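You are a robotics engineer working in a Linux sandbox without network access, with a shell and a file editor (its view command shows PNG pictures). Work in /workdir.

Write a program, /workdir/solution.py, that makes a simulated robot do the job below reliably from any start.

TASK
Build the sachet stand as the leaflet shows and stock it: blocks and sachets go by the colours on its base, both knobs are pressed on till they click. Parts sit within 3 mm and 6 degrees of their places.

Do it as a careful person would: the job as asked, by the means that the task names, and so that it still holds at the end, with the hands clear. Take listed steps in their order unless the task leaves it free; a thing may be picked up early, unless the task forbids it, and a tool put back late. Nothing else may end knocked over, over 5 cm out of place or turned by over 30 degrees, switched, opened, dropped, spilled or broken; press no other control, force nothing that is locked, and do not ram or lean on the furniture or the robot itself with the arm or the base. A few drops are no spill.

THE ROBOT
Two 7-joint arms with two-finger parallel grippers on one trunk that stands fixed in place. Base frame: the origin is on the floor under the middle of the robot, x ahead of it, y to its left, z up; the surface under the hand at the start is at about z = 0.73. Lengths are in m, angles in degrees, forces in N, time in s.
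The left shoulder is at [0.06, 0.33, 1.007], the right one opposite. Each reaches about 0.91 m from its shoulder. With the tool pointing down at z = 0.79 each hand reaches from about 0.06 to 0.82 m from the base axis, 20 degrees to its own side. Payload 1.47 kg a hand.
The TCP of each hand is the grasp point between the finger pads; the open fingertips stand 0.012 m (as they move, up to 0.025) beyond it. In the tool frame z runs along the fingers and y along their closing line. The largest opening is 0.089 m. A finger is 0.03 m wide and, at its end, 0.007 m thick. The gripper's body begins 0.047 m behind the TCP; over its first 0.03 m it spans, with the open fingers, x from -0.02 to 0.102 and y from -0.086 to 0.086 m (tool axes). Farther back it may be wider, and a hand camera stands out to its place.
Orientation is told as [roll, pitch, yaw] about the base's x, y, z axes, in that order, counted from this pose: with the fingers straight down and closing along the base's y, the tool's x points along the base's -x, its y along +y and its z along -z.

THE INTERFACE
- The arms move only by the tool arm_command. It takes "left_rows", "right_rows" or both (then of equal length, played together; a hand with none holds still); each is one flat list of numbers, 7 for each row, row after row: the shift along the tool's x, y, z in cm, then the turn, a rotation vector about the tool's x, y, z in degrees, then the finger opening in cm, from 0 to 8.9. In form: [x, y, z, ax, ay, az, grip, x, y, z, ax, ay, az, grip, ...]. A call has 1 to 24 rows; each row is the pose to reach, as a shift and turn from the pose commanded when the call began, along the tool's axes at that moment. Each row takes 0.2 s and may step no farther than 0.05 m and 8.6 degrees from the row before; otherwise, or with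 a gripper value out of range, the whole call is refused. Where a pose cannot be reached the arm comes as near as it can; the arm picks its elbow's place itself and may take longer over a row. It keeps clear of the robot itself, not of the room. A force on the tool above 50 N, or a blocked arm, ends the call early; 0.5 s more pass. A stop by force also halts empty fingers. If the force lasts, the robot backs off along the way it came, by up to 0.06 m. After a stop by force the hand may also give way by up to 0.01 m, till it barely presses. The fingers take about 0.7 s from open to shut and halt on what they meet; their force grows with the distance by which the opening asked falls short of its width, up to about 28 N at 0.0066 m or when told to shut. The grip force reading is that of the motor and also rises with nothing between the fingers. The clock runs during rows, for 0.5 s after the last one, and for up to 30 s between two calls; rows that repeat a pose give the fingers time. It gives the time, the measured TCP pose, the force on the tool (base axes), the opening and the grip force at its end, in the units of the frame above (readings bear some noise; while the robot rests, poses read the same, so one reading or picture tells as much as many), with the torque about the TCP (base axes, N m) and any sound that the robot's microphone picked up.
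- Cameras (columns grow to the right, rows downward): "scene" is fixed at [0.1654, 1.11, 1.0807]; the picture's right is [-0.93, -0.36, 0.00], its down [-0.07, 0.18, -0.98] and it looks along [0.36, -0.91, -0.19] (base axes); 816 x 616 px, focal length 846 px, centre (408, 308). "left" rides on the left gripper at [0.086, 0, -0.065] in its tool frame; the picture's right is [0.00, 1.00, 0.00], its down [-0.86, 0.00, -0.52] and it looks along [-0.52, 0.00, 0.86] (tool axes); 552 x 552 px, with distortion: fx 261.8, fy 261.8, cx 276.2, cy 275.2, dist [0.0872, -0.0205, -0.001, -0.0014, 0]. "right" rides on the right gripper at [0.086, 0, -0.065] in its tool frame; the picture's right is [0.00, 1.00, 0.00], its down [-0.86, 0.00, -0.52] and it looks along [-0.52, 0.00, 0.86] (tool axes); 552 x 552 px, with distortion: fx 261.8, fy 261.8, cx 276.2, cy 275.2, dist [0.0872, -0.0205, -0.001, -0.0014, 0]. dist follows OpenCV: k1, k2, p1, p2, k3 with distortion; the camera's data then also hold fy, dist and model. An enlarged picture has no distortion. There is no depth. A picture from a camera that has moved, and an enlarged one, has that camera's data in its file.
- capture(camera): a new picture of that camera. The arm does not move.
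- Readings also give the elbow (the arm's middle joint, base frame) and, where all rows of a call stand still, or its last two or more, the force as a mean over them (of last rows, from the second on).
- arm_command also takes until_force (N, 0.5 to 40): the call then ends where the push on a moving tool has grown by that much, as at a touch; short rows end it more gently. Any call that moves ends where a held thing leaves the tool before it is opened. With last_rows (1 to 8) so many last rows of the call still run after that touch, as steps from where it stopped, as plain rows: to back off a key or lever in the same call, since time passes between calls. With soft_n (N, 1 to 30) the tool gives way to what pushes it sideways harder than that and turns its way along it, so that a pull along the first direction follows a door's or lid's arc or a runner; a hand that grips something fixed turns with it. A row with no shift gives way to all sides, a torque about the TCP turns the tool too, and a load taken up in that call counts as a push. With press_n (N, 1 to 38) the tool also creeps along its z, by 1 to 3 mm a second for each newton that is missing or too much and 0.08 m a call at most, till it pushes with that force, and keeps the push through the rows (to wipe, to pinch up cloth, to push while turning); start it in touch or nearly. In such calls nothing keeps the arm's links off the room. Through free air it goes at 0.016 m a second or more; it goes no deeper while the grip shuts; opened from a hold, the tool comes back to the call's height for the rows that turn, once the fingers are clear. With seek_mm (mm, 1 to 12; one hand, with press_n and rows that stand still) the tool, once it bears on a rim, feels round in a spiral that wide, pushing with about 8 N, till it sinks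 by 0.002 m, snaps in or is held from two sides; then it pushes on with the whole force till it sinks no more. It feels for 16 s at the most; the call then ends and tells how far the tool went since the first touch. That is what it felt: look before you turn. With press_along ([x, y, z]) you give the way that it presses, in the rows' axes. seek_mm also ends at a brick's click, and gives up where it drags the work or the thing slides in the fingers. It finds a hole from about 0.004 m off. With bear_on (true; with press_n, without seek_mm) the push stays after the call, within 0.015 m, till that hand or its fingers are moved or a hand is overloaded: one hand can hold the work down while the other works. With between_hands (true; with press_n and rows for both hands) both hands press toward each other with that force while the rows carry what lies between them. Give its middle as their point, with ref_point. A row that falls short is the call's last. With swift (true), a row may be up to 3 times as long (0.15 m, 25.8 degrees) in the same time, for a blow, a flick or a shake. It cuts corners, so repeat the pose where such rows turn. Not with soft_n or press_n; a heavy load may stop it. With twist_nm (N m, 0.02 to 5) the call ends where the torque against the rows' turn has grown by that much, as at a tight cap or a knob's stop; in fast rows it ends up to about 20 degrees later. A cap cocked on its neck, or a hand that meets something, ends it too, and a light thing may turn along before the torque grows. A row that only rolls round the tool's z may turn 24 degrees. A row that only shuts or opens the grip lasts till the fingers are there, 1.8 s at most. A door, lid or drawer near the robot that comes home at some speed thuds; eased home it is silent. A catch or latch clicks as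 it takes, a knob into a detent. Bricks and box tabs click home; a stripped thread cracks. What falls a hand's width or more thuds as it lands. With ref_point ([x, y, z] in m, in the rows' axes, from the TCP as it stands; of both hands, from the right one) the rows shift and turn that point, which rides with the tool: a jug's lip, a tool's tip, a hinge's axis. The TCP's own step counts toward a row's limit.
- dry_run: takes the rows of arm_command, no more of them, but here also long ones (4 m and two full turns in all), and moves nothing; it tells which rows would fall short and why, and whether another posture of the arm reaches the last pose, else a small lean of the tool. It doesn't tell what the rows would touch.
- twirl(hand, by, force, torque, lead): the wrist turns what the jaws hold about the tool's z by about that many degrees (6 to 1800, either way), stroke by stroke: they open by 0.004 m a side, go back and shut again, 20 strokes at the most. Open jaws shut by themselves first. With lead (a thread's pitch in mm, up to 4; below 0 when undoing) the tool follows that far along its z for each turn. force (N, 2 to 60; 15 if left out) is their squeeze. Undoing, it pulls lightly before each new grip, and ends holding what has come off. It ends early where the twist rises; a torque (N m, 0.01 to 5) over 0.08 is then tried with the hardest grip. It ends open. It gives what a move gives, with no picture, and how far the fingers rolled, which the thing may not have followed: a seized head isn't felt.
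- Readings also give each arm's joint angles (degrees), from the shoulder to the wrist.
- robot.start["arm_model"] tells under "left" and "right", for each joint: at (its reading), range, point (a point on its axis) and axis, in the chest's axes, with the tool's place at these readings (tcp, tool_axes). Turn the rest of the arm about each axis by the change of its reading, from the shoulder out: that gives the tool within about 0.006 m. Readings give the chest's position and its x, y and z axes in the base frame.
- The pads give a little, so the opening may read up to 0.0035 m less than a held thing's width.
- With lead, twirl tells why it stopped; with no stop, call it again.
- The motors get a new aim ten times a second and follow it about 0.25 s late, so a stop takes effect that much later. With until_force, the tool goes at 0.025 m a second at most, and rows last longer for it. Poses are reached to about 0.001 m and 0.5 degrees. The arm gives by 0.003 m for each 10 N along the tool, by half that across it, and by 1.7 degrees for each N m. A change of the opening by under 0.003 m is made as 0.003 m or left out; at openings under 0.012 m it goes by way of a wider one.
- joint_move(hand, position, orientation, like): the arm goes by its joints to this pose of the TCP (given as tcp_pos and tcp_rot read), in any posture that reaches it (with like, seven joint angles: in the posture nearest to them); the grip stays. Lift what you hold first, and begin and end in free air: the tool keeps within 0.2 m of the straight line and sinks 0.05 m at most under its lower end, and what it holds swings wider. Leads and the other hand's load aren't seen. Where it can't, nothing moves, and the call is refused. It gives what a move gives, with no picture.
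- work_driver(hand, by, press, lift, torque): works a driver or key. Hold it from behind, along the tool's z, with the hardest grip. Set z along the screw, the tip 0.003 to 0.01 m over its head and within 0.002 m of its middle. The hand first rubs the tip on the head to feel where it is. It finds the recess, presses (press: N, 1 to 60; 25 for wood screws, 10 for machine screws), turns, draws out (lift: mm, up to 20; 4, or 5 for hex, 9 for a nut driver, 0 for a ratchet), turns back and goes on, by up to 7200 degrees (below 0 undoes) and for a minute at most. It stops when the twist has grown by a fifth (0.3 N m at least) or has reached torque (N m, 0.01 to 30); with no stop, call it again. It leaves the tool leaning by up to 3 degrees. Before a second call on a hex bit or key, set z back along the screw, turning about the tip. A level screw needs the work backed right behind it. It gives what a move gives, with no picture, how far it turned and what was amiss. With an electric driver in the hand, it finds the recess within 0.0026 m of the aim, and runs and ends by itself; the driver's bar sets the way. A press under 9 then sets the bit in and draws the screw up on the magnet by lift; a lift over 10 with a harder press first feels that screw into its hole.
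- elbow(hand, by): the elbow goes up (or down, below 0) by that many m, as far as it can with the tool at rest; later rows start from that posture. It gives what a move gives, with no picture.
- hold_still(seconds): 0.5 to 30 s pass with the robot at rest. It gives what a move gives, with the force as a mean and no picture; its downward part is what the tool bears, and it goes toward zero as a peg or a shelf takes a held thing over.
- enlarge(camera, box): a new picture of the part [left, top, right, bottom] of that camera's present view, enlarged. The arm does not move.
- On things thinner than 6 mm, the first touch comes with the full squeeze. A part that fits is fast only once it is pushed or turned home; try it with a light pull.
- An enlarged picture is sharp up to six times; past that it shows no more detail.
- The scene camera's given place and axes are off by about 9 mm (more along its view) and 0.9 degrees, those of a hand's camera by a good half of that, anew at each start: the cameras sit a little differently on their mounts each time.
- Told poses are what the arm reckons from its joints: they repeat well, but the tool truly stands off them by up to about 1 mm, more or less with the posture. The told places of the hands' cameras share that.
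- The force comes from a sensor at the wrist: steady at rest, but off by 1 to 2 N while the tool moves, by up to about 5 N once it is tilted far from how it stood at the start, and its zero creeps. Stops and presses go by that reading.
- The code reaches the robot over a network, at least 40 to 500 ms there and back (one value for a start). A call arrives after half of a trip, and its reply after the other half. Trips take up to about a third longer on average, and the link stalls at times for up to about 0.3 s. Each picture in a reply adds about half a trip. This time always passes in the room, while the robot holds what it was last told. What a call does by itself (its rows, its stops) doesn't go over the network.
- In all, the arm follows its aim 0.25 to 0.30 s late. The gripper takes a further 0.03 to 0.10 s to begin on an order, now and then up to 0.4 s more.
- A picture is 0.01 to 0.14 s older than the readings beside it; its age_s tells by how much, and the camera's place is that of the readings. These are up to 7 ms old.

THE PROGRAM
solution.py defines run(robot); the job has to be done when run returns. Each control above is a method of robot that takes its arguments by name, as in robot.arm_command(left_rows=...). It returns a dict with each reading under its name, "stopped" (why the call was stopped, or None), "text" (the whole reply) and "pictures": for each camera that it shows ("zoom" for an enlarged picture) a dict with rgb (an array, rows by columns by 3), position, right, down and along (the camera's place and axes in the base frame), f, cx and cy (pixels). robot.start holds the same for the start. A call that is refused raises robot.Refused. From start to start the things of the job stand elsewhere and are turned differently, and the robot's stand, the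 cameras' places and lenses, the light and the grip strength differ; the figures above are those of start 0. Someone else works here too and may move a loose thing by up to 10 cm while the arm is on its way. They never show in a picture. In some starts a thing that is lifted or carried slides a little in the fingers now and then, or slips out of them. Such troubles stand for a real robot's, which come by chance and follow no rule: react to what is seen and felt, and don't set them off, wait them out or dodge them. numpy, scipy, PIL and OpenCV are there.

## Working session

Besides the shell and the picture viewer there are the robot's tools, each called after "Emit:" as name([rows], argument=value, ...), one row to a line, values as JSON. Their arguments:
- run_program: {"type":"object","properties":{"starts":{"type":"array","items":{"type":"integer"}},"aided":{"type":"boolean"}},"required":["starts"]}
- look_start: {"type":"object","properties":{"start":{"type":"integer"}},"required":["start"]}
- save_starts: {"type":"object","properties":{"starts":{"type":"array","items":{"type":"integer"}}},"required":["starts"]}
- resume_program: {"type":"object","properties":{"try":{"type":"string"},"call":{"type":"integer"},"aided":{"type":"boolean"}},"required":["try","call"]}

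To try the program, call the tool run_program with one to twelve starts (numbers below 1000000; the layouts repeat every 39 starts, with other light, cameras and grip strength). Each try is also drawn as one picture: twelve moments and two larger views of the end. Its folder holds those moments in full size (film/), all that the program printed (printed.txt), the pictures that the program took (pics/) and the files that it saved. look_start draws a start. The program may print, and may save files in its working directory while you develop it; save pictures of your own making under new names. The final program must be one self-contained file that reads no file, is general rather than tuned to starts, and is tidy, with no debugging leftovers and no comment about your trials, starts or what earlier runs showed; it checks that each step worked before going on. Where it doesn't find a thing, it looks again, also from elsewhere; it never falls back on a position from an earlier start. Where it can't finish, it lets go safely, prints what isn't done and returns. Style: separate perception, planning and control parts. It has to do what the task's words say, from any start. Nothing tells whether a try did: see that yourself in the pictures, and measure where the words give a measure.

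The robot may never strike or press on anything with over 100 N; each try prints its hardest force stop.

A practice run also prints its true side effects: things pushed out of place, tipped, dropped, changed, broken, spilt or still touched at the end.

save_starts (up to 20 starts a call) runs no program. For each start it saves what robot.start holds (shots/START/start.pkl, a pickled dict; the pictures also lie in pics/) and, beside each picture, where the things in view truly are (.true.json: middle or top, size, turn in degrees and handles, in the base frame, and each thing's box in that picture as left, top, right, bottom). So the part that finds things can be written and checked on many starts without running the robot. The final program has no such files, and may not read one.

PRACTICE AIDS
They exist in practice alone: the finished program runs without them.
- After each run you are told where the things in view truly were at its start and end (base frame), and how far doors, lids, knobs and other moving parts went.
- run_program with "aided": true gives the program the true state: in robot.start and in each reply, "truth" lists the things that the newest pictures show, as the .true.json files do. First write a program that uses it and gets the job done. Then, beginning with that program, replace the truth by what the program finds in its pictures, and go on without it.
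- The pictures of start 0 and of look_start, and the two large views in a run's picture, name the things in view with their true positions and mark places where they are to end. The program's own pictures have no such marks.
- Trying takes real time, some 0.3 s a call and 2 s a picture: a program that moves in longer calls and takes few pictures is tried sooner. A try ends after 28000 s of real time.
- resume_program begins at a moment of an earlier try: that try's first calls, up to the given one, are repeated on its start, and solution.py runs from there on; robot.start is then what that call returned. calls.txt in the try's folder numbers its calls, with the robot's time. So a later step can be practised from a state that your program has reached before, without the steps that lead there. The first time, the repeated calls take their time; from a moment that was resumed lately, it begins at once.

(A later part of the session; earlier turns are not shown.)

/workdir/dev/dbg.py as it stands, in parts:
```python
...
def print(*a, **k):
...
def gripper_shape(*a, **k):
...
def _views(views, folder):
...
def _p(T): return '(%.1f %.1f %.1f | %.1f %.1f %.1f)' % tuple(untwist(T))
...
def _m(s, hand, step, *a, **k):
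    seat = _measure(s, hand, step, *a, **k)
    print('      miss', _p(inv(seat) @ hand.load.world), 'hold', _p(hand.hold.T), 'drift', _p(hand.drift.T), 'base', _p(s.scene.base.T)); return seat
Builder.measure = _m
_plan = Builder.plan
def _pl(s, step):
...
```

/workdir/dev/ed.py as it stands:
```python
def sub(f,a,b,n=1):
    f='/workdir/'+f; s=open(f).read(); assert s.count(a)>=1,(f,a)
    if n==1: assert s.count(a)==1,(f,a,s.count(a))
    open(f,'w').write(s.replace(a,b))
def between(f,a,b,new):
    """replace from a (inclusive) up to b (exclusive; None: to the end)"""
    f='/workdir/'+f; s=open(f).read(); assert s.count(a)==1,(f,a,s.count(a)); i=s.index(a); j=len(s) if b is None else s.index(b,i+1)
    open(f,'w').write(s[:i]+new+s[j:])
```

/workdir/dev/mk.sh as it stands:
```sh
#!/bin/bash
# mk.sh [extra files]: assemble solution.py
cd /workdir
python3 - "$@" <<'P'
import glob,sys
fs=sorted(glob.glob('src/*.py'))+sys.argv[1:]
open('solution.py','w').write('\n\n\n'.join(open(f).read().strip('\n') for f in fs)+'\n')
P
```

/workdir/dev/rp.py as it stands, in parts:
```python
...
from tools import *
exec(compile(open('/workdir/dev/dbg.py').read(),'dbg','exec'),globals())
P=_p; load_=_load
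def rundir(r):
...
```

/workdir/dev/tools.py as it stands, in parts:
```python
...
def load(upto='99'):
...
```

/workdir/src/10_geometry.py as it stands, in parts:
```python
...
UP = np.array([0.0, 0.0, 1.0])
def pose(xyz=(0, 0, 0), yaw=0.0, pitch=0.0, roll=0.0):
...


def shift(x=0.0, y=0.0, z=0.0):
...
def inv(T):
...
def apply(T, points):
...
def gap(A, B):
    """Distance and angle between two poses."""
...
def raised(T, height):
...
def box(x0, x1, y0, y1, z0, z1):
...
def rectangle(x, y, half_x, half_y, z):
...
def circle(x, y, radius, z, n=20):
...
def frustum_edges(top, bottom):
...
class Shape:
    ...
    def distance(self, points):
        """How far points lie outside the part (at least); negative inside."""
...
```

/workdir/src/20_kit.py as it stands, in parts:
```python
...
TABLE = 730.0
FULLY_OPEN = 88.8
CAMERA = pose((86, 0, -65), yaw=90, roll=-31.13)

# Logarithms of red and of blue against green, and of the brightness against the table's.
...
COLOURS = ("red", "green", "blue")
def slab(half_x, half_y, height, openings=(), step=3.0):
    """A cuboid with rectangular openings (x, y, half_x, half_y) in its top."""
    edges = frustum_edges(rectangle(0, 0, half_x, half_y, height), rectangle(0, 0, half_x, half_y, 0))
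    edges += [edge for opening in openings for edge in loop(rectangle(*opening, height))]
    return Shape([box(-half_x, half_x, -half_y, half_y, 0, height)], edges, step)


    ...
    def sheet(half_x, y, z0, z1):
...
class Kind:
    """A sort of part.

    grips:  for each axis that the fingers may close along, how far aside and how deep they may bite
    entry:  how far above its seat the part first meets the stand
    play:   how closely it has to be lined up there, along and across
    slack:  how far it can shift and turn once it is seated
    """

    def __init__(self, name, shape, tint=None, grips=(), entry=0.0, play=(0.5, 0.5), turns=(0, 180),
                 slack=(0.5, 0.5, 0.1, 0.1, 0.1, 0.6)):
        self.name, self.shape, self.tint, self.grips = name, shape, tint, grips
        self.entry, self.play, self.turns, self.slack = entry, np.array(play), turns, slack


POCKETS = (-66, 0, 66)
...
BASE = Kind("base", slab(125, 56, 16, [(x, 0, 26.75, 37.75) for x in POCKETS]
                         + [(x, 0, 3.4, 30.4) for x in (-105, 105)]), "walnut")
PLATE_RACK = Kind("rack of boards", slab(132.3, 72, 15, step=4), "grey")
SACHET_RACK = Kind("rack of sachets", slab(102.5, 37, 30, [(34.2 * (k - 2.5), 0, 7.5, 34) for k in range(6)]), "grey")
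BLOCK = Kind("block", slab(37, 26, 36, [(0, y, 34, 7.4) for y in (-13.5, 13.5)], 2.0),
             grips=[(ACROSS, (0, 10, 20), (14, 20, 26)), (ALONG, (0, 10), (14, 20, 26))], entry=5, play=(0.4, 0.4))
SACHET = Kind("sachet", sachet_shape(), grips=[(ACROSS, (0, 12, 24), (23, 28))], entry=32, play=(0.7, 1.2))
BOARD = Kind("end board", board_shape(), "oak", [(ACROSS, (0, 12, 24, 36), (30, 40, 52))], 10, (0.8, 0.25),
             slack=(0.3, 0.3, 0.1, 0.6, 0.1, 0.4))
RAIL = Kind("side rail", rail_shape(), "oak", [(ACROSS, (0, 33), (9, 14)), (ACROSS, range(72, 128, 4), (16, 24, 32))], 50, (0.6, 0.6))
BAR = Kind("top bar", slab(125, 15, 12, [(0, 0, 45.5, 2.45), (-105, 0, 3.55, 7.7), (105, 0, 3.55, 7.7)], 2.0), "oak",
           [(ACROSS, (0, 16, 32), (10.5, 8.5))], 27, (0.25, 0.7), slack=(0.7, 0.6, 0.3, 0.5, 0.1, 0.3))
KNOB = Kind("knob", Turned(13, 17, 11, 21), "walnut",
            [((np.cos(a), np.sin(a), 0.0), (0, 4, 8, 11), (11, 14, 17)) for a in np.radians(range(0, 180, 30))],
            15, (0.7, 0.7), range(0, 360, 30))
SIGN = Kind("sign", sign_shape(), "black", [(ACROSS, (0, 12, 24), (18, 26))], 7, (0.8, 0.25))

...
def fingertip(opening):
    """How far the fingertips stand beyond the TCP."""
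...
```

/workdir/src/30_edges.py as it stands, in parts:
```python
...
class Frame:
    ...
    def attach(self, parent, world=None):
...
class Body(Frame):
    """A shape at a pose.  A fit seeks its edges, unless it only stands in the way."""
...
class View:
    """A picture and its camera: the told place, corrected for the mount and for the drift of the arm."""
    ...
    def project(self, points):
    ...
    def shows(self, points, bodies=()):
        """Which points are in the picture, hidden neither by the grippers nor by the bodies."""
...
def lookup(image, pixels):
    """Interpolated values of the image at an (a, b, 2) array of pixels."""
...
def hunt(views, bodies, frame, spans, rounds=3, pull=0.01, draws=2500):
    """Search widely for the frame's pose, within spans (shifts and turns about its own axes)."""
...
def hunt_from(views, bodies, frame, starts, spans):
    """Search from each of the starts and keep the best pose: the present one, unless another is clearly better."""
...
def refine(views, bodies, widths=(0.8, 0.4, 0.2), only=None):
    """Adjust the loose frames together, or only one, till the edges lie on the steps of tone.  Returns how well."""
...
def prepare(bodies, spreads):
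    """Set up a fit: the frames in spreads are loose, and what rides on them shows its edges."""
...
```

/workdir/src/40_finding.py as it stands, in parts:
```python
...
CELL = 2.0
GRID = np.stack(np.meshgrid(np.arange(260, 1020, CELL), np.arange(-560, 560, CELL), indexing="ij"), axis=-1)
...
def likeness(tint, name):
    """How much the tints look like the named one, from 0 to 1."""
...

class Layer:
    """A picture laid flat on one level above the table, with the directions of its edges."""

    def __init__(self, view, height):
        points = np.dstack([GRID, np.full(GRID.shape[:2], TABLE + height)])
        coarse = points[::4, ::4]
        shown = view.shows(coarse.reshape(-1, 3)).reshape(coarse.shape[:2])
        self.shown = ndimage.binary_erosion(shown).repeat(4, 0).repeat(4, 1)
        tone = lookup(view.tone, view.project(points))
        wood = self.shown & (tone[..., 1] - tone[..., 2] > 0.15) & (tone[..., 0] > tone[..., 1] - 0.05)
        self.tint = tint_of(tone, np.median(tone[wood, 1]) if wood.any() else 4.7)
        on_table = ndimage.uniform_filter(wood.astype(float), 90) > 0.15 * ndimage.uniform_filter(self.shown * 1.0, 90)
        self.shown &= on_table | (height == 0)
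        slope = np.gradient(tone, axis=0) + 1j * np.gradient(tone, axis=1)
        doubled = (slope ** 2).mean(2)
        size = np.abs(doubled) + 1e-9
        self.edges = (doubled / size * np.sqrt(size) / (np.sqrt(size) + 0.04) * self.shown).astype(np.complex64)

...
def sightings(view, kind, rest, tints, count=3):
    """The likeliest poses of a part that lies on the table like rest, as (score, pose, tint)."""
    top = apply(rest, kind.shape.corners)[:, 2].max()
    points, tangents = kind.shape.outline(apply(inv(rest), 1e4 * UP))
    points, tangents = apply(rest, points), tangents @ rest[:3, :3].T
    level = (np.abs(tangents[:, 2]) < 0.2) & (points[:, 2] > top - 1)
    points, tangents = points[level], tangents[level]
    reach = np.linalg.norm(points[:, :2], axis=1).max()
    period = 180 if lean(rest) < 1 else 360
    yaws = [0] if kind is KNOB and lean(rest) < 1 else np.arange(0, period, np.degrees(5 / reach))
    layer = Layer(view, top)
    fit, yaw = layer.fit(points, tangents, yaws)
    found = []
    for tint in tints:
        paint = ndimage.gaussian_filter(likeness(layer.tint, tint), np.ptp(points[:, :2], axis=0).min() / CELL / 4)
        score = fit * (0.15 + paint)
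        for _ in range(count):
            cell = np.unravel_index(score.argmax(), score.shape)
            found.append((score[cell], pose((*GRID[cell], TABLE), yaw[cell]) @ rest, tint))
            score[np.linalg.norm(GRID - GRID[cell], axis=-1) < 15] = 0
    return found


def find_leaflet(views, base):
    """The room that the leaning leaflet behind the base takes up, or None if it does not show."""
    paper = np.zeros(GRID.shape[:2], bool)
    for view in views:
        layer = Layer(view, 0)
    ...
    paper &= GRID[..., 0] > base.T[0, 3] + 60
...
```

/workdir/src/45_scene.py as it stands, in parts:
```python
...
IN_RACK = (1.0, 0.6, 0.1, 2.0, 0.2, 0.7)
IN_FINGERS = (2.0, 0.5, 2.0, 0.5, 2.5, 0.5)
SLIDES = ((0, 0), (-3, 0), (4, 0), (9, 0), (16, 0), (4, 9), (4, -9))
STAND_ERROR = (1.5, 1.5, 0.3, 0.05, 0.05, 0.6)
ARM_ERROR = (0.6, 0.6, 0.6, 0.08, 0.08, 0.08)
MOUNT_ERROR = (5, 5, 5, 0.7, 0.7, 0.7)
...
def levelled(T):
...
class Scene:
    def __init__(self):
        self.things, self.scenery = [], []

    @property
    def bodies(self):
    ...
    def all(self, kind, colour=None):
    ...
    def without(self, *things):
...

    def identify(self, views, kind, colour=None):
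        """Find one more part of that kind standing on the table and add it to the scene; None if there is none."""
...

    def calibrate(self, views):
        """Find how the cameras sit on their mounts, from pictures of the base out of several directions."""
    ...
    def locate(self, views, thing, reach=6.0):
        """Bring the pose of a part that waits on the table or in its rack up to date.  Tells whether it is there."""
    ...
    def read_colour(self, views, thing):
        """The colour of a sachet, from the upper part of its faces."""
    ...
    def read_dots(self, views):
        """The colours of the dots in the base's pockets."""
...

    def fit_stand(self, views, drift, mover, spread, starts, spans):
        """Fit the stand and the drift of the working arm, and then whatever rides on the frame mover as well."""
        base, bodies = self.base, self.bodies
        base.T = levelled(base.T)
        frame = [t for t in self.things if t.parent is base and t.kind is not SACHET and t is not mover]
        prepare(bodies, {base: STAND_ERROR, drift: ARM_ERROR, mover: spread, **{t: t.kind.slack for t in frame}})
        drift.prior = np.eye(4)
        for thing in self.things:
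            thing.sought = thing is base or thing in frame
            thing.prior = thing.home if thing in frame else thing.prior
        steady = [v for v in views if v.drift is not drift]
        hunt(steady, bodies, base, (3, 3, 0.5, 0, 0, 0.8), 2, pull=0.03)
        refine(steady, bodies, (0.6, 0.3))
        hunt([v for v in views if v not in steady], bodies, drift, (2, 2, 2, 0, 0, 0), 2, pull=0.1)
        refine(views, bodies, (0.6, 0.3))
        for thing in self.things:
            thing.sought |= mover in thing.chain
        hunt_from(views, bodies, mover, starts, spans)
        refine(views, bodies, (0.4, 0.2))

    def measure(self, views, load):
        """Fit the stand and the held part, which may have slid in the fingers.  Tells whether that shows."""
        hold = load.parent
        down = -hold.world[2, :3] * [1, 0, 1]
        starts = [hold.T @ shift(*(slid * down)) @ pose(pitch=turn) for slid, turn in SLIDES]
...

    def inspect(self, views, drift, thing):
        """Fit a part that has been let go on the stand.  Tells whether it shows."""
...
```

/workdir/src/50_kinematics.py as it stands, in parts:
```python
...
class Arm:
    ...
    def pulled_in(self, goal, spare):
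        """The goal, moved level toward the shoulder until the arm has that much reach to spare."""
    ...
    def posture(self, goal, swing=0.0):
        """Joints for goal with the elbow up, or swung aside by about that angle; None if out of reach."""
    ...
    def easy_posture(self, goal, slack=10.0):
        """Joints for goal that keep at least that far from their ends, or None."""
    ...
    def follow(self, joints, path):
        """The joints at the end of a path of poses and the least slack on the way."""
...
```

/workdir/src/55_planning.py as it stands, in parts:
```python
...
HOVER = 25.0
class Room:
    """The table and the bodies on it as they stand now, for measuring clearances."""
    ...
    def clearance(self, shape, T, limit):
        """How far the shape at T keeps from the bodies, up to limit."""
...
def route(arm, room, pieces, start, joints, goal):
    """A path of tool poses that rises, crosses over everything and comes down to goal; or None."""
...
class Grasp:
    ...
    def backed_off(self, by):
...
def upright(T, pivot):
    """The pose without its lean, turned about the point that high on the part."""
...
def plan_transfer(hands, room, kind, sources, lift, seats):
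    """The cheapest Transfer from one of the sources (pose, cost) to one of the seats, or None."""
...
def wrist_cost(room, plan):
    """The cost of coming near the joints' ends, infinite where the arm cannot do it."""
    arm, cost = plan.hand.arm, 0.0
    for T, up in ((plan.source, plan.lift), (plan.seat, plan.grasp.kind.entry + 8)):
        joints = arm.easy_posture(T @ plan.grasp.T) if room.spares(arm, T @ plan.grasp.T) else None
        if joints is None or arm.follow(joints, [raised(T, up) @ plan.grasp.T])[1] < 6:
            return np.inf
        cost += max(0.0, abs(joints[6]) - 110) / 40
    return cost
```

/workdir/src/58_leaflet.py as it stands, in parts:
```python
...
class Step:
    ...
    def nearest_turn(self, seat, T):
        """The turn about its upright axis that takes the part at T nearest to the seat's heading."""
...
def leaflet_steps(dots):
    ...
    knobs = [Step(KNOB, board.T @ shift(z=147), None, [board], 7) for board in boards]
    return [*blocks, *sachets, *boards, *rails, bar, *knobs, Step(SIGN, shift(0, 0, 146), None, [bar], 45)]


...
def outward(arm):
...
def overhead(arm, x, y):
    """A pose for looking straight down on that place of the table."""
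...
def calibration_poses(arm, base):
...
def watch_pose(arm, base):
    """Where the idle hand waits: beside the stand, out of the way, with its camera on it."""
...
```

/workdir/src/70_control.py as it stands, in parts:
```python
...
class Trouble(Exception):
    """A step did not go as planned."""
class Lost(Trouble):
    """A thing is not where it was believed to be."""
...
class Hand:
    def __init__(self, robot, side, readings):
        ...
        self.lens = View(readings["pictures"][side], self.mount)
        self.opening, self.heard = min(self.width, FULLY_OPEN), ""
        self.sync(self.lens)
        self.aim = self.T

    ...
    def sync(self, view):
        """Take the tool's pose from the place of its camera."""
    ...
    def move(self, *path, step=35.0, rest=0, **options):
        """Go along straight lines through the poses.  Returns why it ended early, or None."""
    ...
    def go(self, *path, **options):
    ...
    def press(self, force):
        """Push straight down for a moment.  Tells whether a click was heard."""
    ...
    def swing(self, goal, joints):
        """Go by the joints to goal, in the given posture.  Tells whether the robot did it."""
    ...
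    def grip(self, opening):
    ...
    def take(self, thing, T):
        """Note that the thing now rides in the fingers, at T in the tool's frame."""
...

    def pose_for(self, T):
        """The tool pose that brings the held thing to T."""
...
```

```bash
cd /workdir; ./py - <<'E'
from ed import *
f='src/20_kit.py'
sub(f,'''    edges = frustum_edges(rectangle(0, 0, half_x, half_y, height), rectangle(0, 0, half_x, half_y, 0))
''','''    x, y = half_x - BEVEL, half_y - BEVEL
    edges = frustum_edges(rectangle(0, 0, x, y, height), rectangle(0, 0, x, y, 3 * BEVEL))
''')
sub(f,'FULLY_OPEN = 88.8\n','FULLY_OPEN = 88.8\nBEVEL = 0.13\n')
sub(f,'''    play:   how closely it has to be lined up there, along and across
''','''    feel:   how widely to feel for the opening there, along and across, if the part bears on the rim
''')
sub(f,'play=(0.5, 0.5), turns','feel=(1, 1), turns')
sub(f,'self.entry, self.play, self.turns, self.slack = entry, np.array(play), turns, slack','self.entry, self.feel, self.turns, self.slack = entry, np.array(feel), turns, slack')
sub(f,'entry=5, play=(0.4, 0.4))','entry=5)')
sub(f,'entry=32, play=(0.7, 1.2))','entry=32, feel=(1.5, 1.5))')
sub(f,'10, (0.8, 0.25),','10, (0.3, 1),')
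sub(f,'50, (0.6, 0.6))','50)')
sub(f,'27, (0.25, 0.7), slack','27, (1, 0.5), slack')
sub(f,'15, (0.7, 0.7), range','15, (1.5, 1.5), range')
sub(f,'7, (0.8, 0.25))','8, (0.3, 1))')
sub('src/58_leaflet.py','shift(0, 0, 146)','shift(0, 0, 145)')

f='src/45_scene.py'
sub(f,'STAND_ERROR = (1.5, 1.5, 0.3, 0.05, 0.05, 0.6)','STAND_ERROR = (1.5, 1.5, 0, 0, 0, 0.6)')
sub(f,'ARM_ERROR = (0.6, 0.6, 0.6, 0.08, 0.08, 0.08)','ARM_ERROR = (1.0, 1.0, 1.0, 0.15, 0.15, 0.15)')
sub(f,'IN_FINGERS = (2.0, 0.5,','IN_FINGERS = (2.0, 0.8,')
between(f,'    def fit_stand(','    def measure(','''    def fit_stand(self, views, drift, mover, spread, starts, spans):
        """Fit the stand and the arms' drifts, and then whatever rides on the frame mover as well.

        The views of the watching arm place the stand; those of the working arm, whose drift is given, follow.
        """
        base, bodies = self.base, self.bodies
        frame = [t for t in self.things if t.parent is base and t.kind is not SACHET and t is not mover]
        prepare(bodies, {base: STAND_ERROR, mover: spread, **{t: t.kind.slack for t in frame}})
        for view in views:
            view.drift.prior, view.drift.spread = np.eye(4), np.array(ARM_ERROR)
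        for thing in self.things:
            thing.sought = thing is base or thing in frame
            thing.prior = thing.home if thing in frame else thing.prior
        steady = [v for v in views if v.drift is not drift]
        hunt(steady, bodies, base, (4, 4, 0, 0, 0, 1), 2, pull=0.03)
        refine(steady, bodies, (0.8, 0.4))
        hunt([v for v in views if v not in steady], bodies, drift, (2.5, 2.5, 2, 0, 0, 0), 2, pull=0.1)
        refine(views, bodies, (0.6, 0.3))
        for thing in self.things:
            thing.sought |= mover in thing.chain
        hunt_from(views, bodies, mover, starts, spans)
        refine(views, bodies, (0.4, 0.2))

''')
sub(f,'''        self.things, self.scenery = [], []
''','''        self.things, self.scenery = [], []
        self.bare = np.zeros(GRID.shape[:2], bool)
''')
sub(f,'''    def identify(''','''    def free_places(self, thing, near, count=3):
        """Places of bare table with room for the thing and the fingers, as close to near as may be."""
        radius = np.linalg.norm(thing.shape.high[:2]) + 25
        roomy = CELL * ndimage.distance_transform_edt(self.bare)[::5, ::5] > radius
        points = np.c_[GRID[::5, ::5][roomy], np.full(roomy.sum(), TABLE + 4)]
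        for body in self.without(thing):
            points = points[body.shape.distance(apply(inv(body.world), points)) > radius + 15]
        places = []
        while len(points) and len(places) < count:
            places.append(points[np.linalg.norm(points[:, :2] - near, axis=1).argmin()])
            points = points[np.linalg.norm(points - places[-1], axis=1) > 70]
        return [shift(x, y, TABLE) for x, y, _ in places]

    def identify(''')
f='src/40_finding.py'
sub(f,'''        self.shown &= on_table | (height == 0)
''','''        self.wood = wood
        self.shown &= on_table | (height == 0)
''')
sub(f,'''def find_leaflet(''','''def bare_table(views):
    """The cells that show nothing but the table's wood."""
    layers = [Layer(view, 0) for view in views]
    wood = sum(layer.wood & (likeness(layer.tint, "oak") > 0.2) for layer in layers)
    return ndimage.median_filter(wood > 0.6 * sum(layer.shown for layer in layers), 3)


def find_leaflet(''')
f='src/55_planning.py'
sub(f,'''    arm, cost = plan.hand.arm, 0.0
    for T, up in ((plan.source, plan.lift), (plan.seat, plan.grasp.kind.entry + 8)):
''','''    arm, cost = plan.hand.arm, 0.0
    partner = Room([Body(gripper_shape(FULLY_OPEN), plan.hand.partner.berth)])
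    for T, up in ((plan.source, plan.lift), (plan.seat, plan.grasp.kind.entry + 8)):
        if partner.clearance(gripper_shape(FULLY_OPEN), raised(T, 80) @ plan.grasp.T, 40) < 40:
            return np.inf
''')
f='src/70_control.py'
sub(f,'''        self.opening, self.heard = min(self.width, FULLY_OPEN), ""
''','''        self.opening, self.heard = min(self.width, FULLY_OPEN), ""
        self.partner = self.berth = None
''')
sub(f,'''    def pose_for(''','''    def drop(self, parent=None):
        """Note that the held thing now stands by itself."""
        self.load.attach(parent)
        self.load = None

    def pose_for(''')
E
cat > src/90_task.py <<'E'
# ----------------------------------------------------------------------------
# The job.
# ----------------------------------------------------------------------------

HIGH = 1050.0
KIT = [(PLATE_RACK, None, 1), (SACHET_RACK, None, 1), *((BLOCK, c, 1) for c in COLOURS), (BAR, None, 1), (KNOB, None, 2)]
SPIRAL = [(0.6 + 0.14 * k) * np.array([np.cos(2.4 * k + 0.9), np.sin(2.4 * k + 0.9)]) for k in range(9)]


class Builder:
    def __init__(self, robot):
        readings = dict(robot.start)
        self.hands = left, right = [Hand(robot, side, readings) for side in ("left", "right")]
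        left.partner, right.partner = right, left
        self.scene, self.steps = Scene(), []

    def look(self, hand, points=None, drift=None):
        """A list with the hand's view, enlarged around the points if any are given."""
        picture = hand.picture(points)
        if picture is None:
            return []
        view = View(picture, hand.mount, drift)
        hand.sync(view)
        view.screens = [hand.body(camera=False), hand.partner.body()]
        return [view]

    def look_twice(self, hand, *regions):
        """Views of each region from the working hand and from the other, which also shows the whole stand."""
        stand, other = apply(self.scene.base.world, box(-130, 130, -60, 60, 0, 100)), hand.partner
        views = self.look(other, np.vstack([stand, *regions]), other.drift)
        for k, points in enumerate(regions):
            views += self.look(hand, points, hand.drift)
            views += self.look(other, points, other.drift) if k or len(regions) == 1 else []
        return views

    def travel(self, hand, goal, rest=1):
        """Take the hand to goal over everything; an empty hand also gets an easy posture."""
        room = Room(self.scene.without(hand.load) + [hand.partner.body()])
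        path = route(hand.arm, room, hand.pieces, hand.T, hand.joints, goal)
        if not hand.load:
            easy = hand.arm.easy_posture(goal, 5)
            end = hand.arm.follow(hand.joints, path[::2] + path[-1:])[0] if path else None
            if easy is not None and (end is None or np.abs(end - easy).max() > 60):
                self.unwind(hand, goal)
                path = route(hand.arm, room, hand.pieces, hand.T, hand.joints, goal)
        if path is None:
            raise Trouble(f"the {hand.side} arm has no free way")
        hand.drift.T = np.eye(4)
        hand.go(*path, rest=rest)

    def unwind(self, hand, goal):
        """Rise, and swing into an easy posture over goal."""
        start, end = (hand.arm.pulled_in(raised(T, max(0.0, HIGH - T[2, 3])), 30) for T in (hand.T, goal))
        if hand.T[2, 3] < HIGH - 10:
            hand.move(start)
        joints = hand.arm.easy_posture(end, 5)
        if joints is not None:
            hand.swing(end, joints)

    def stand_by(self, hand):
        if gap(hand.T, hand.berth)[0] > 25:
            self.travel(hand, hand.berth)
        if hand.opening < FULLY_OPEN:
            hand.grip(FULLY_OPEN)

    def survey(self):
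        scene, views = self.scene, []
        for hand in self.hands:
            self.unwind(hand, overhead(hand.arm, 620, 200 * outward(hand.arm)))
        for hand in self.hands:
            views += self.look(hand)
        if not any(scene.identify([view], BASE) for view in views):
            raise Trouble("the base is not to be found")
        above, around = list(views), []
        for hand in self.hands:
            hand.berth = watch_pose(hand.arm, scene.base)
        self.stand_by(self.hands[1])
        for hand in self.hands:
            for k, T in enumerate(calibration_poses(hand.arm, scene.base)):
                self.travel(hand, T)
                around += self.look(hand) + self.look(hand, apply(scene.base.T, 1.1 * BASE.shape.corners))
                above += around[-2:-1] if k == 1 else []
            self.stand_by(hand)
            around += self.look(hand) + self.look(hand, apply(scene.base.T, 1.1 * BASE.shape.corners))
        if not scene.calibrate(views + around):
            raise Trouble("the cameras do not agree on the base")
        for kind, colour, count in KIT:
            for _ in range(count):
                scene.identify(above, kind, colour)
        leaflet = find_leaflet(above, scene.base)
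        scene.scenery += [leaflet] if leaflet else []
        scene.bare = bare_table(above)
        for sachet in scene.all(SACHET):
            sachet.colour = scene.read_colour(views + around, sachet)
        self.steps = leaflet_steps(scene.read_dots(around))

    def plan(self, step):
        """The part to take for the step, and how."""
        base, best = self.scene.base, (None, None)
        seats = [step.seat(base) @ pose(yaw=turn) for turn in step.kind.turns]
        for thing in self.scene.all(step.kind, step.colour):
            if thing.parent is base:
                continue
            plan = plan_transfer(self.hands, Room(self.scene.without(thing)), thing.kind, sources(thing), lift_for(thing), seats)
            if plan and (best[1] is None or plan.cost < best[1].cost - 0.5):
                best = thing, plan
        if best[0] is None:
            raise Trouble(f"no hand can fetch the {step}")
        return best

    def pick(self, thing, plan):
        hand, grasp = plan.hand, plan.grasp
        self.stand_by(hand.partner)
        hand.opening = plan.opening
        bias = inv(sources(thing)[0][0]) @ plan.source
        self.travel(hand, hand.arm.pulled_in(plan.source @ grasp.backed_off(grasp.bite + 55), 8))
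        for back in (grasp.bite + 14, 0):
            around = apply(thing.world, box(*np.c_[thing.shape.low - 12, thing.shape.high + 12].ravel()))
            if not self.scene.locate(self.look(hand, around), thing, 8 if back else 3):
                raise Lost(thing, "is not where it was")
            source = sources(thing)[0][0] @ bias
            if back:
                hand.go(source @ grasp.backed_off(back), step=20, rest=1)
        hand.go(source @ grasp.backed_off(grasp.bite + 8), source @ grasp.T, step=5, until_force=7)
        hand.grip(0)
        if abs(hand.width - grasp.width) > 3:
            hand.grip(plan.opening)
            raise Lost(thing, "was not between the fingers")
        hand.take(thing, inv(grasp.T))
        hand.go(raised(hand.aim, plan.lift), step=5, until_force=15)

    def measure(self, hand, step, close):
        """Look at the held part and its seat with both cameras.  Returns the seat, turned like the part."""
        thing, seat = hand.load, step.seat(self.scene.base)
        if hand.width < 1.5:
            raise Lost(thing, "slipped out of the fingers")
        whole = np.vstack([thing.corners, apply(seat, step.contacts)])
        spots = [apply(seat, point + box(-22, 22, -22, 22, -12, 25)) for point in step.contacts]
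        spots = [np.vstack(spots)] if step.span < 50 else spots
        self.scene.measure(self.look_twice(hand, whole, *(spots if close else ())), thing)
        seat = step.seat(self.scene.base)
        return seat @ step.nearest_turn(seat, thing.world)

    def lower(self, hand, seat, top, bottom):
        """Bring the held part down on its seat till it bears.  Returns how high above the seat it is then."""
        heights, entry = [top], hand.load.kind.entry
        while heights[-1] > bottom:
            heights.append(max(bottom, heights[-1] - (3.5 if bottom + 10 < heights[-1] < entry - 3 else 1.0)))
        hand.move(*(hand.pose_for(raised(seat, h)) for h in heights), until_force=5)
        return (inv(seat) @ hand.load.world)[2, 3]

    def insert(self, step, plan):
        hand, kind = plan.hand, step.kind
        thing, bottom = hand.load, plan.drop or -3.5
        enough = 7 if kind is KNOB else plan.drop + 2
        self.travel(hand, hand.arm.pulled_in(hand.pose_for(raised(plan.seat, kind.entry + HOVER)), 8))
        seat = self.measure(hand, step, False)
        hand.move(*(hand.pose_for(raised(seat, kind.entry + h)) for h in (12, 4.5)), step=5, rest=1, until_force=6)
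        for way in (1, -1, 1.4):
            seat = self.measure(hand, step, True)
            height = self.lower(hand, seat, kind.entry + 3, bottom)
            for aside in SPIRAL:
                if height < enough:
                    break
                height = self.lower(hand, seat @ shift(*(way * kind.feel * aside)), height - 0.5, bottom)
            if height < enough:
                return
            hand.go(*(hand.pose_for(raised(seat, kind.entry + h)) for h in (7, 4.5)), step=8, rest=1)
        raise Trouble(f"the {thing} does not go in")

    def release(self, step, plan):
        hand, base = plan.hand, self.scene.base
        thing = hand.load
        turn = step.nearest_turn(step.seat(base), thing.world)
        hand.grip(plan.release)
        thing.attach(base, step.seat(base) @ turn)
        hand.load, step.thing, thing.home = None, thing, step.T @ turn
        hand.go(hand.aim @ shift(z=-plan.grasp.bite - 12), step=10, rest=1)
        self.scene.inspect(self.look_twice(hand, thing.corners), hand.drift, thing)

    def press_home(self, hand, knob):
        """Press a knob down with the shut fingertips till it clicks."""
        hand.grip(0)
        tips = apply(hand.drift.world, rectangle(0, 0, 14, 6, fingertip(0)))
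        tip = tips[tips[:, 2] < tips[:, 2].min() + 1.5].mean(0)
        touch = shift(*(apply(knob.world, knob.shape.high[2] * UP) - tip)) @ hand.T
        hand.go(raised(touch, 12), raised(touch, 4), step=10)
        hand.move(raised(touch, -8), step=1, until_force=4)
        clicked = any(hand.press(force) for force in (22, 30, 38))
        hand.opening = 40.0
        hand.go(raised(touch, 8), raised(touch, 25), step=5, rest=1)
        self.scene.inspect(self.look_twice(hand, knob.corners), hand.drift, knob)
        return clicked

    def fit_part(self, step):
        thing, plan = self.plan(step)
        self.pick(thing, plan)
        self.insert(step, plan)
        self.release(step, plan)
        if step.kind is KNOB:
            print("clicked", self.press_home(plan.hand, thing))

    def set_down(self, plan):
        """Stand the held part on the table."""
        hand = plan.hand
        self.travel(hand, hand.pose_for(raised(plan.seat, HOVER)))
        hand.move(hand.pose_for(raised(plan.seat, 8)), step=4, until_force=4)
        hand.move(hand.pose_for(raised(plan.seat, -4)), step=1, until_force=4)
        hand.grip(plan.release)
        hand.load.attach(None, plan.seat)
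        hand.load = None
        hand.go(hand.aim @ shift(z=-plan.grasp.bite - 12), step=10)

    def bring_knobs_near(self):
        """Fetch the knobs that the finished frame would bar the way to."""
        scene, base = self.scene, self.scene.base
        frame = [Body(s.kind.shape, base.T @ s.T) for s in self.steps if s.kind not in (KNOB, SIGN)]
        later = Room([*frame, *scene.scenery, base, *scene.all(PLATE_RACK), *scene.all(SACHET_RACK)])
        seats = [base.T @ s.T @ pose(yaw=turn) for s in self.steps if s.kind is KNOB for turn in KNOB.turns]
        for knob in sorted(scene.all(KNOB), key=lambda k: k.T[0, 3]):
            plan = plan_transfer(self.hands, later, KNOB, sources(knob), lift_for(knob), seats)
            print("  knob later", knob.T[:2, 3], plan and plan.cost)
            if plan is None or plan.cost > 7:
                places = [T @ pose(yaw=turn) for T in scene.free_places(knob, (480, knob.T[1, 3])) for turn in KNOB.turns]
                plan = plan_transfer(self.hands, Room(scene.without(knob) + frame), KNOB, sources(knob), 20, []) or \
                    plan_transfer(self.hands, Room(scene.without(knob)), KNOB, sources(knob), lift_for(knob), places)
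                if plan:
                    self.pick(knob, plan)
                    self.set_down(plan)

    def find_again(self, thing):
        x, y, _ = thing.middle
        self.scene.things.remove(thing)
        views = []
        for hand in self.hands:
            hand.load = None
            self.stand_by(hand)
        for hand in self.hands:
            self.travel(hand, overhead(hand.arm, x, y))
            views += self.look(hand)
            self.stand_by(hand)
            views += self.look(hand)
        if not self.scene.identify(views, thing.kind, thing.colour):
            raise Trouble(f"the {thing} is not to be found")

    def build(self):
        for step in self.steps:
            while step.thing is None:
                try:
                    if step is self.steps[len(POCKETS)]:
                        self.bring_knobs_near()
                    self.fit_part(step)
                    print(f"fitted: {step}")
                except Lost as lost:
                    print(lost)
                    self.find_again(lost.thing)
        for hand in self.hands:
            self.stand_by(hand)


def sources(thing):
    """The poses in which the fingers may take the thing, with their costs."""
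    if thing.parent is None:
        return [(levelled(thing.world), 0.0)]
    T = upright(thing.world, thing.shape.high[2] - 15)
    return [(T, 0.0)] + [(T @ shift(z=26) @ pose(roll=r) @ shift(z=-26), 2.0) for r in (-3, 3) if thing.kind is SACHET]


def lift_for(thing):
    return 36.0 if thing.kind is SACHET else 20.0


def run(robot):
    builder = Builder(robot)
    builder.survey()
    builder.build()
E
./py - <<'E'
from ed import *
sub('src/90_task.py','''plan_transfer(self.hands, Room(scene.without(knob) + frame), KNOB, sources(knob), 20, []) or \\
                    ''','')
sub('dev/dbg.py','_plan = Builder.plan','''_lower = Builder.lower
def _l(s, hand, seat, *a):
    h = _lower(s, hand, seat, *a); print('      low', _p(inv(seat) @ hand.load.world)); return h
Builder.lower = _l
_plan = Builder.plan''')
sub('dev/dbg.py',"'drift', _p(hand.drift.T),","'drift', _p(hand.drift.T), _p(hand.partner.drift.T),")
E
cat > tmp/a.py <<'E'
from rp import *
import rp
ims=[]
for run in ('018_start3','018_start0','018_start6'):
    sc,views,a,k=load_(sorted(glob.glob(rundir(run)+'/fits/*identify.pkl'))[-1]); rp._views(views,rundir(run))
    sc.bare=bare_table(views); im=np.dstack([sc.bare*255]*3).astype(np.uint8)
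    for y in(-150,0,150):
      for T in sc.free_places(sc.all(KNOB)[0],(480,y)): cv2.circle(im,(int((T[1,3]+560)/2),int((T[0,3]-260)/2)),6,(255,0,0),-1)
    ims.append(im[::-1,::-1])
sheet(ims,3)
E
./py tmp/a.py
```

```text
(no output)
```

View /workdir/tmp/m.png

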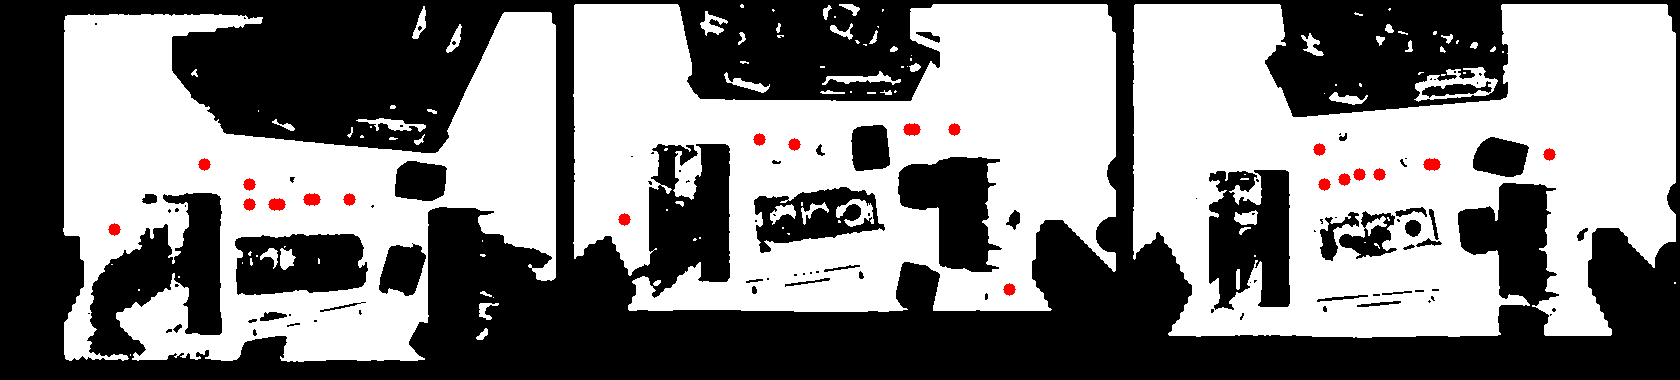

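```bash
cd /workdir; ./py - <<'E'
from ed import *
f='src/40_finding.py'
between(f,'def bare_table(','def find_leaflet(','''def bare_table(views, things):
    """The cells of the table on which nothing stands but the known things."""
    shown = strange = 0
    for view in views:
        layer = Layer(view, 0)
        behind = ndimage.binary_dilation(layer.shown & ~cells_shown(view, 0, things), iterations=4)
        shown = shown + layer.shown
        strange = strange + (layer.shown & ~behind & ~(layer.wood & (likeness(layer.tint, "oak") > 0.2)))
    return ndimage.median_filter(strange < 0.4 * shown, 3)


''')
sub(f,'''        points = np.dstack([GRID, np.full(GRID.shape[:2], TABLE + height)])
        coarse = points[::4, ::4]
        shown = view.shows(coarse.reshape(-1, 3)).reshape(coarse.shape[:2])
        self.shown = ndimage.binary_erosion(shown).repeat(4, 0).repeat(4, 1)
        tone = lookup(view.tone, view.project(points))
''','''        self.shown = cells_shown(view, height)
        tone = lookup(view.tone, view.project(level(height)))
''')
sub(f,'class Layer:','''def level(height):
    return np.dstack([GRID, np.full(GRID.shape[:2], TABLE + height)])


def cells_shown(view, height, bodies=()):
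    coarse = level(height)[::4, ::4]
    shown = view.shows(coarse.reshape(-1, 3), bodies).reshape(coarse.shape[:2])
    return ndimage.binary_erosion(shown).repeat(4, 0).repeat(4, 1)


class Layer:''')
sub(f,'''    level = (np.abs(tangents[:, 2]) < 0.2) & (points[:, 2] > top - 1)
    points, tangents = points[level], tangents[level]''','''    uppermost = (np.abs(tangents[:, 2]) < 0.2) & (points[:, 2] > top - 1)
    points, tangents = points[uppermost], tangents[uppermost]''')
sub('src/90_task.py','bare_table(above)','bare_table(above, scene.things)')
sub('src/45_scene.py','high[:2]) + 25','high[:2]) + 12')
sub('tmp/a.py','bare_table(views)','bare_table(views,sc.things)')
sub('tmp/a.py',"    for y in(-150","    sc.things=[t for t in sc.things if t.kind is not BLOCK]\n    for y in(-150")
E
./py tmp/a.py; dev/mk.sh dev/dbg.py
```

```text
(no output)
```

View /workdir/tmp/m.png

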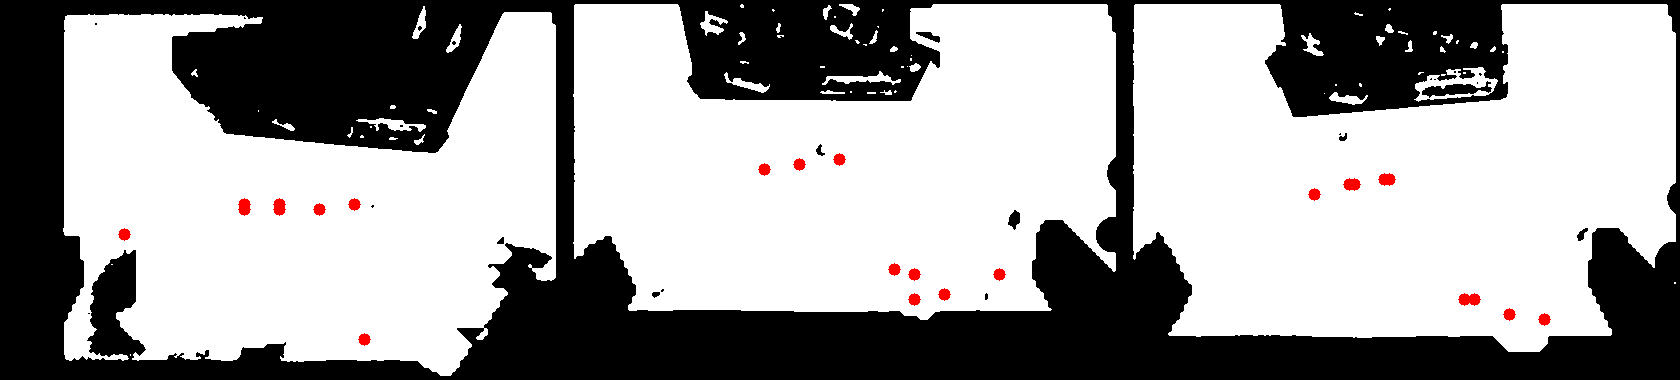

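```bash
cd /workdir; ./py - <<'E'
from ed import *
sub('src/40_finding.py','''    return ndimage.median_filter(strange < 0.4 * shown, 3)
''','''    bare = ndimage.median_filter(strange < 0.4 * shown, 3)
    bare[:int(np.median(bare.argmax(0)[np.abs(GRID[0, :, 1]) < 300]))] = False
    return bare
''')
between('src/90_task.py','        for knob in sorted(scene.all(KNOB)','    def find_again','''
        def within_reach(T):
            plan = plan_transfer(self.hands, later, KNOB, [(T, 0.0)], 20, seats)
            print("  knob later", T[:2, 3], plan and plan.cost)
            return plan is not None and plan.cost < 7

        for knob in sorted(scene.all(KNOB), key=lambda k: k.T[0, 3]):
            if within_reach(levelled(knob.T)):
                continue
            for place in filter(within_reach, scene.free_places(knob, (450, knob.T[1, 3]), 6)):
                places = [place @ pose(yaw=turn) for turn in KNOB.turns]
                plan = plan_transfer(self.hands, Room(scene.without(knob)), KNOB, sources(knob), 20, places)
                if plan:
                    self.pick(knob, plan)
                    self.set_down(plan)
                    break

''')
E
dev/mk.sh dev/dbg.py
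```

```text
(no output)
```

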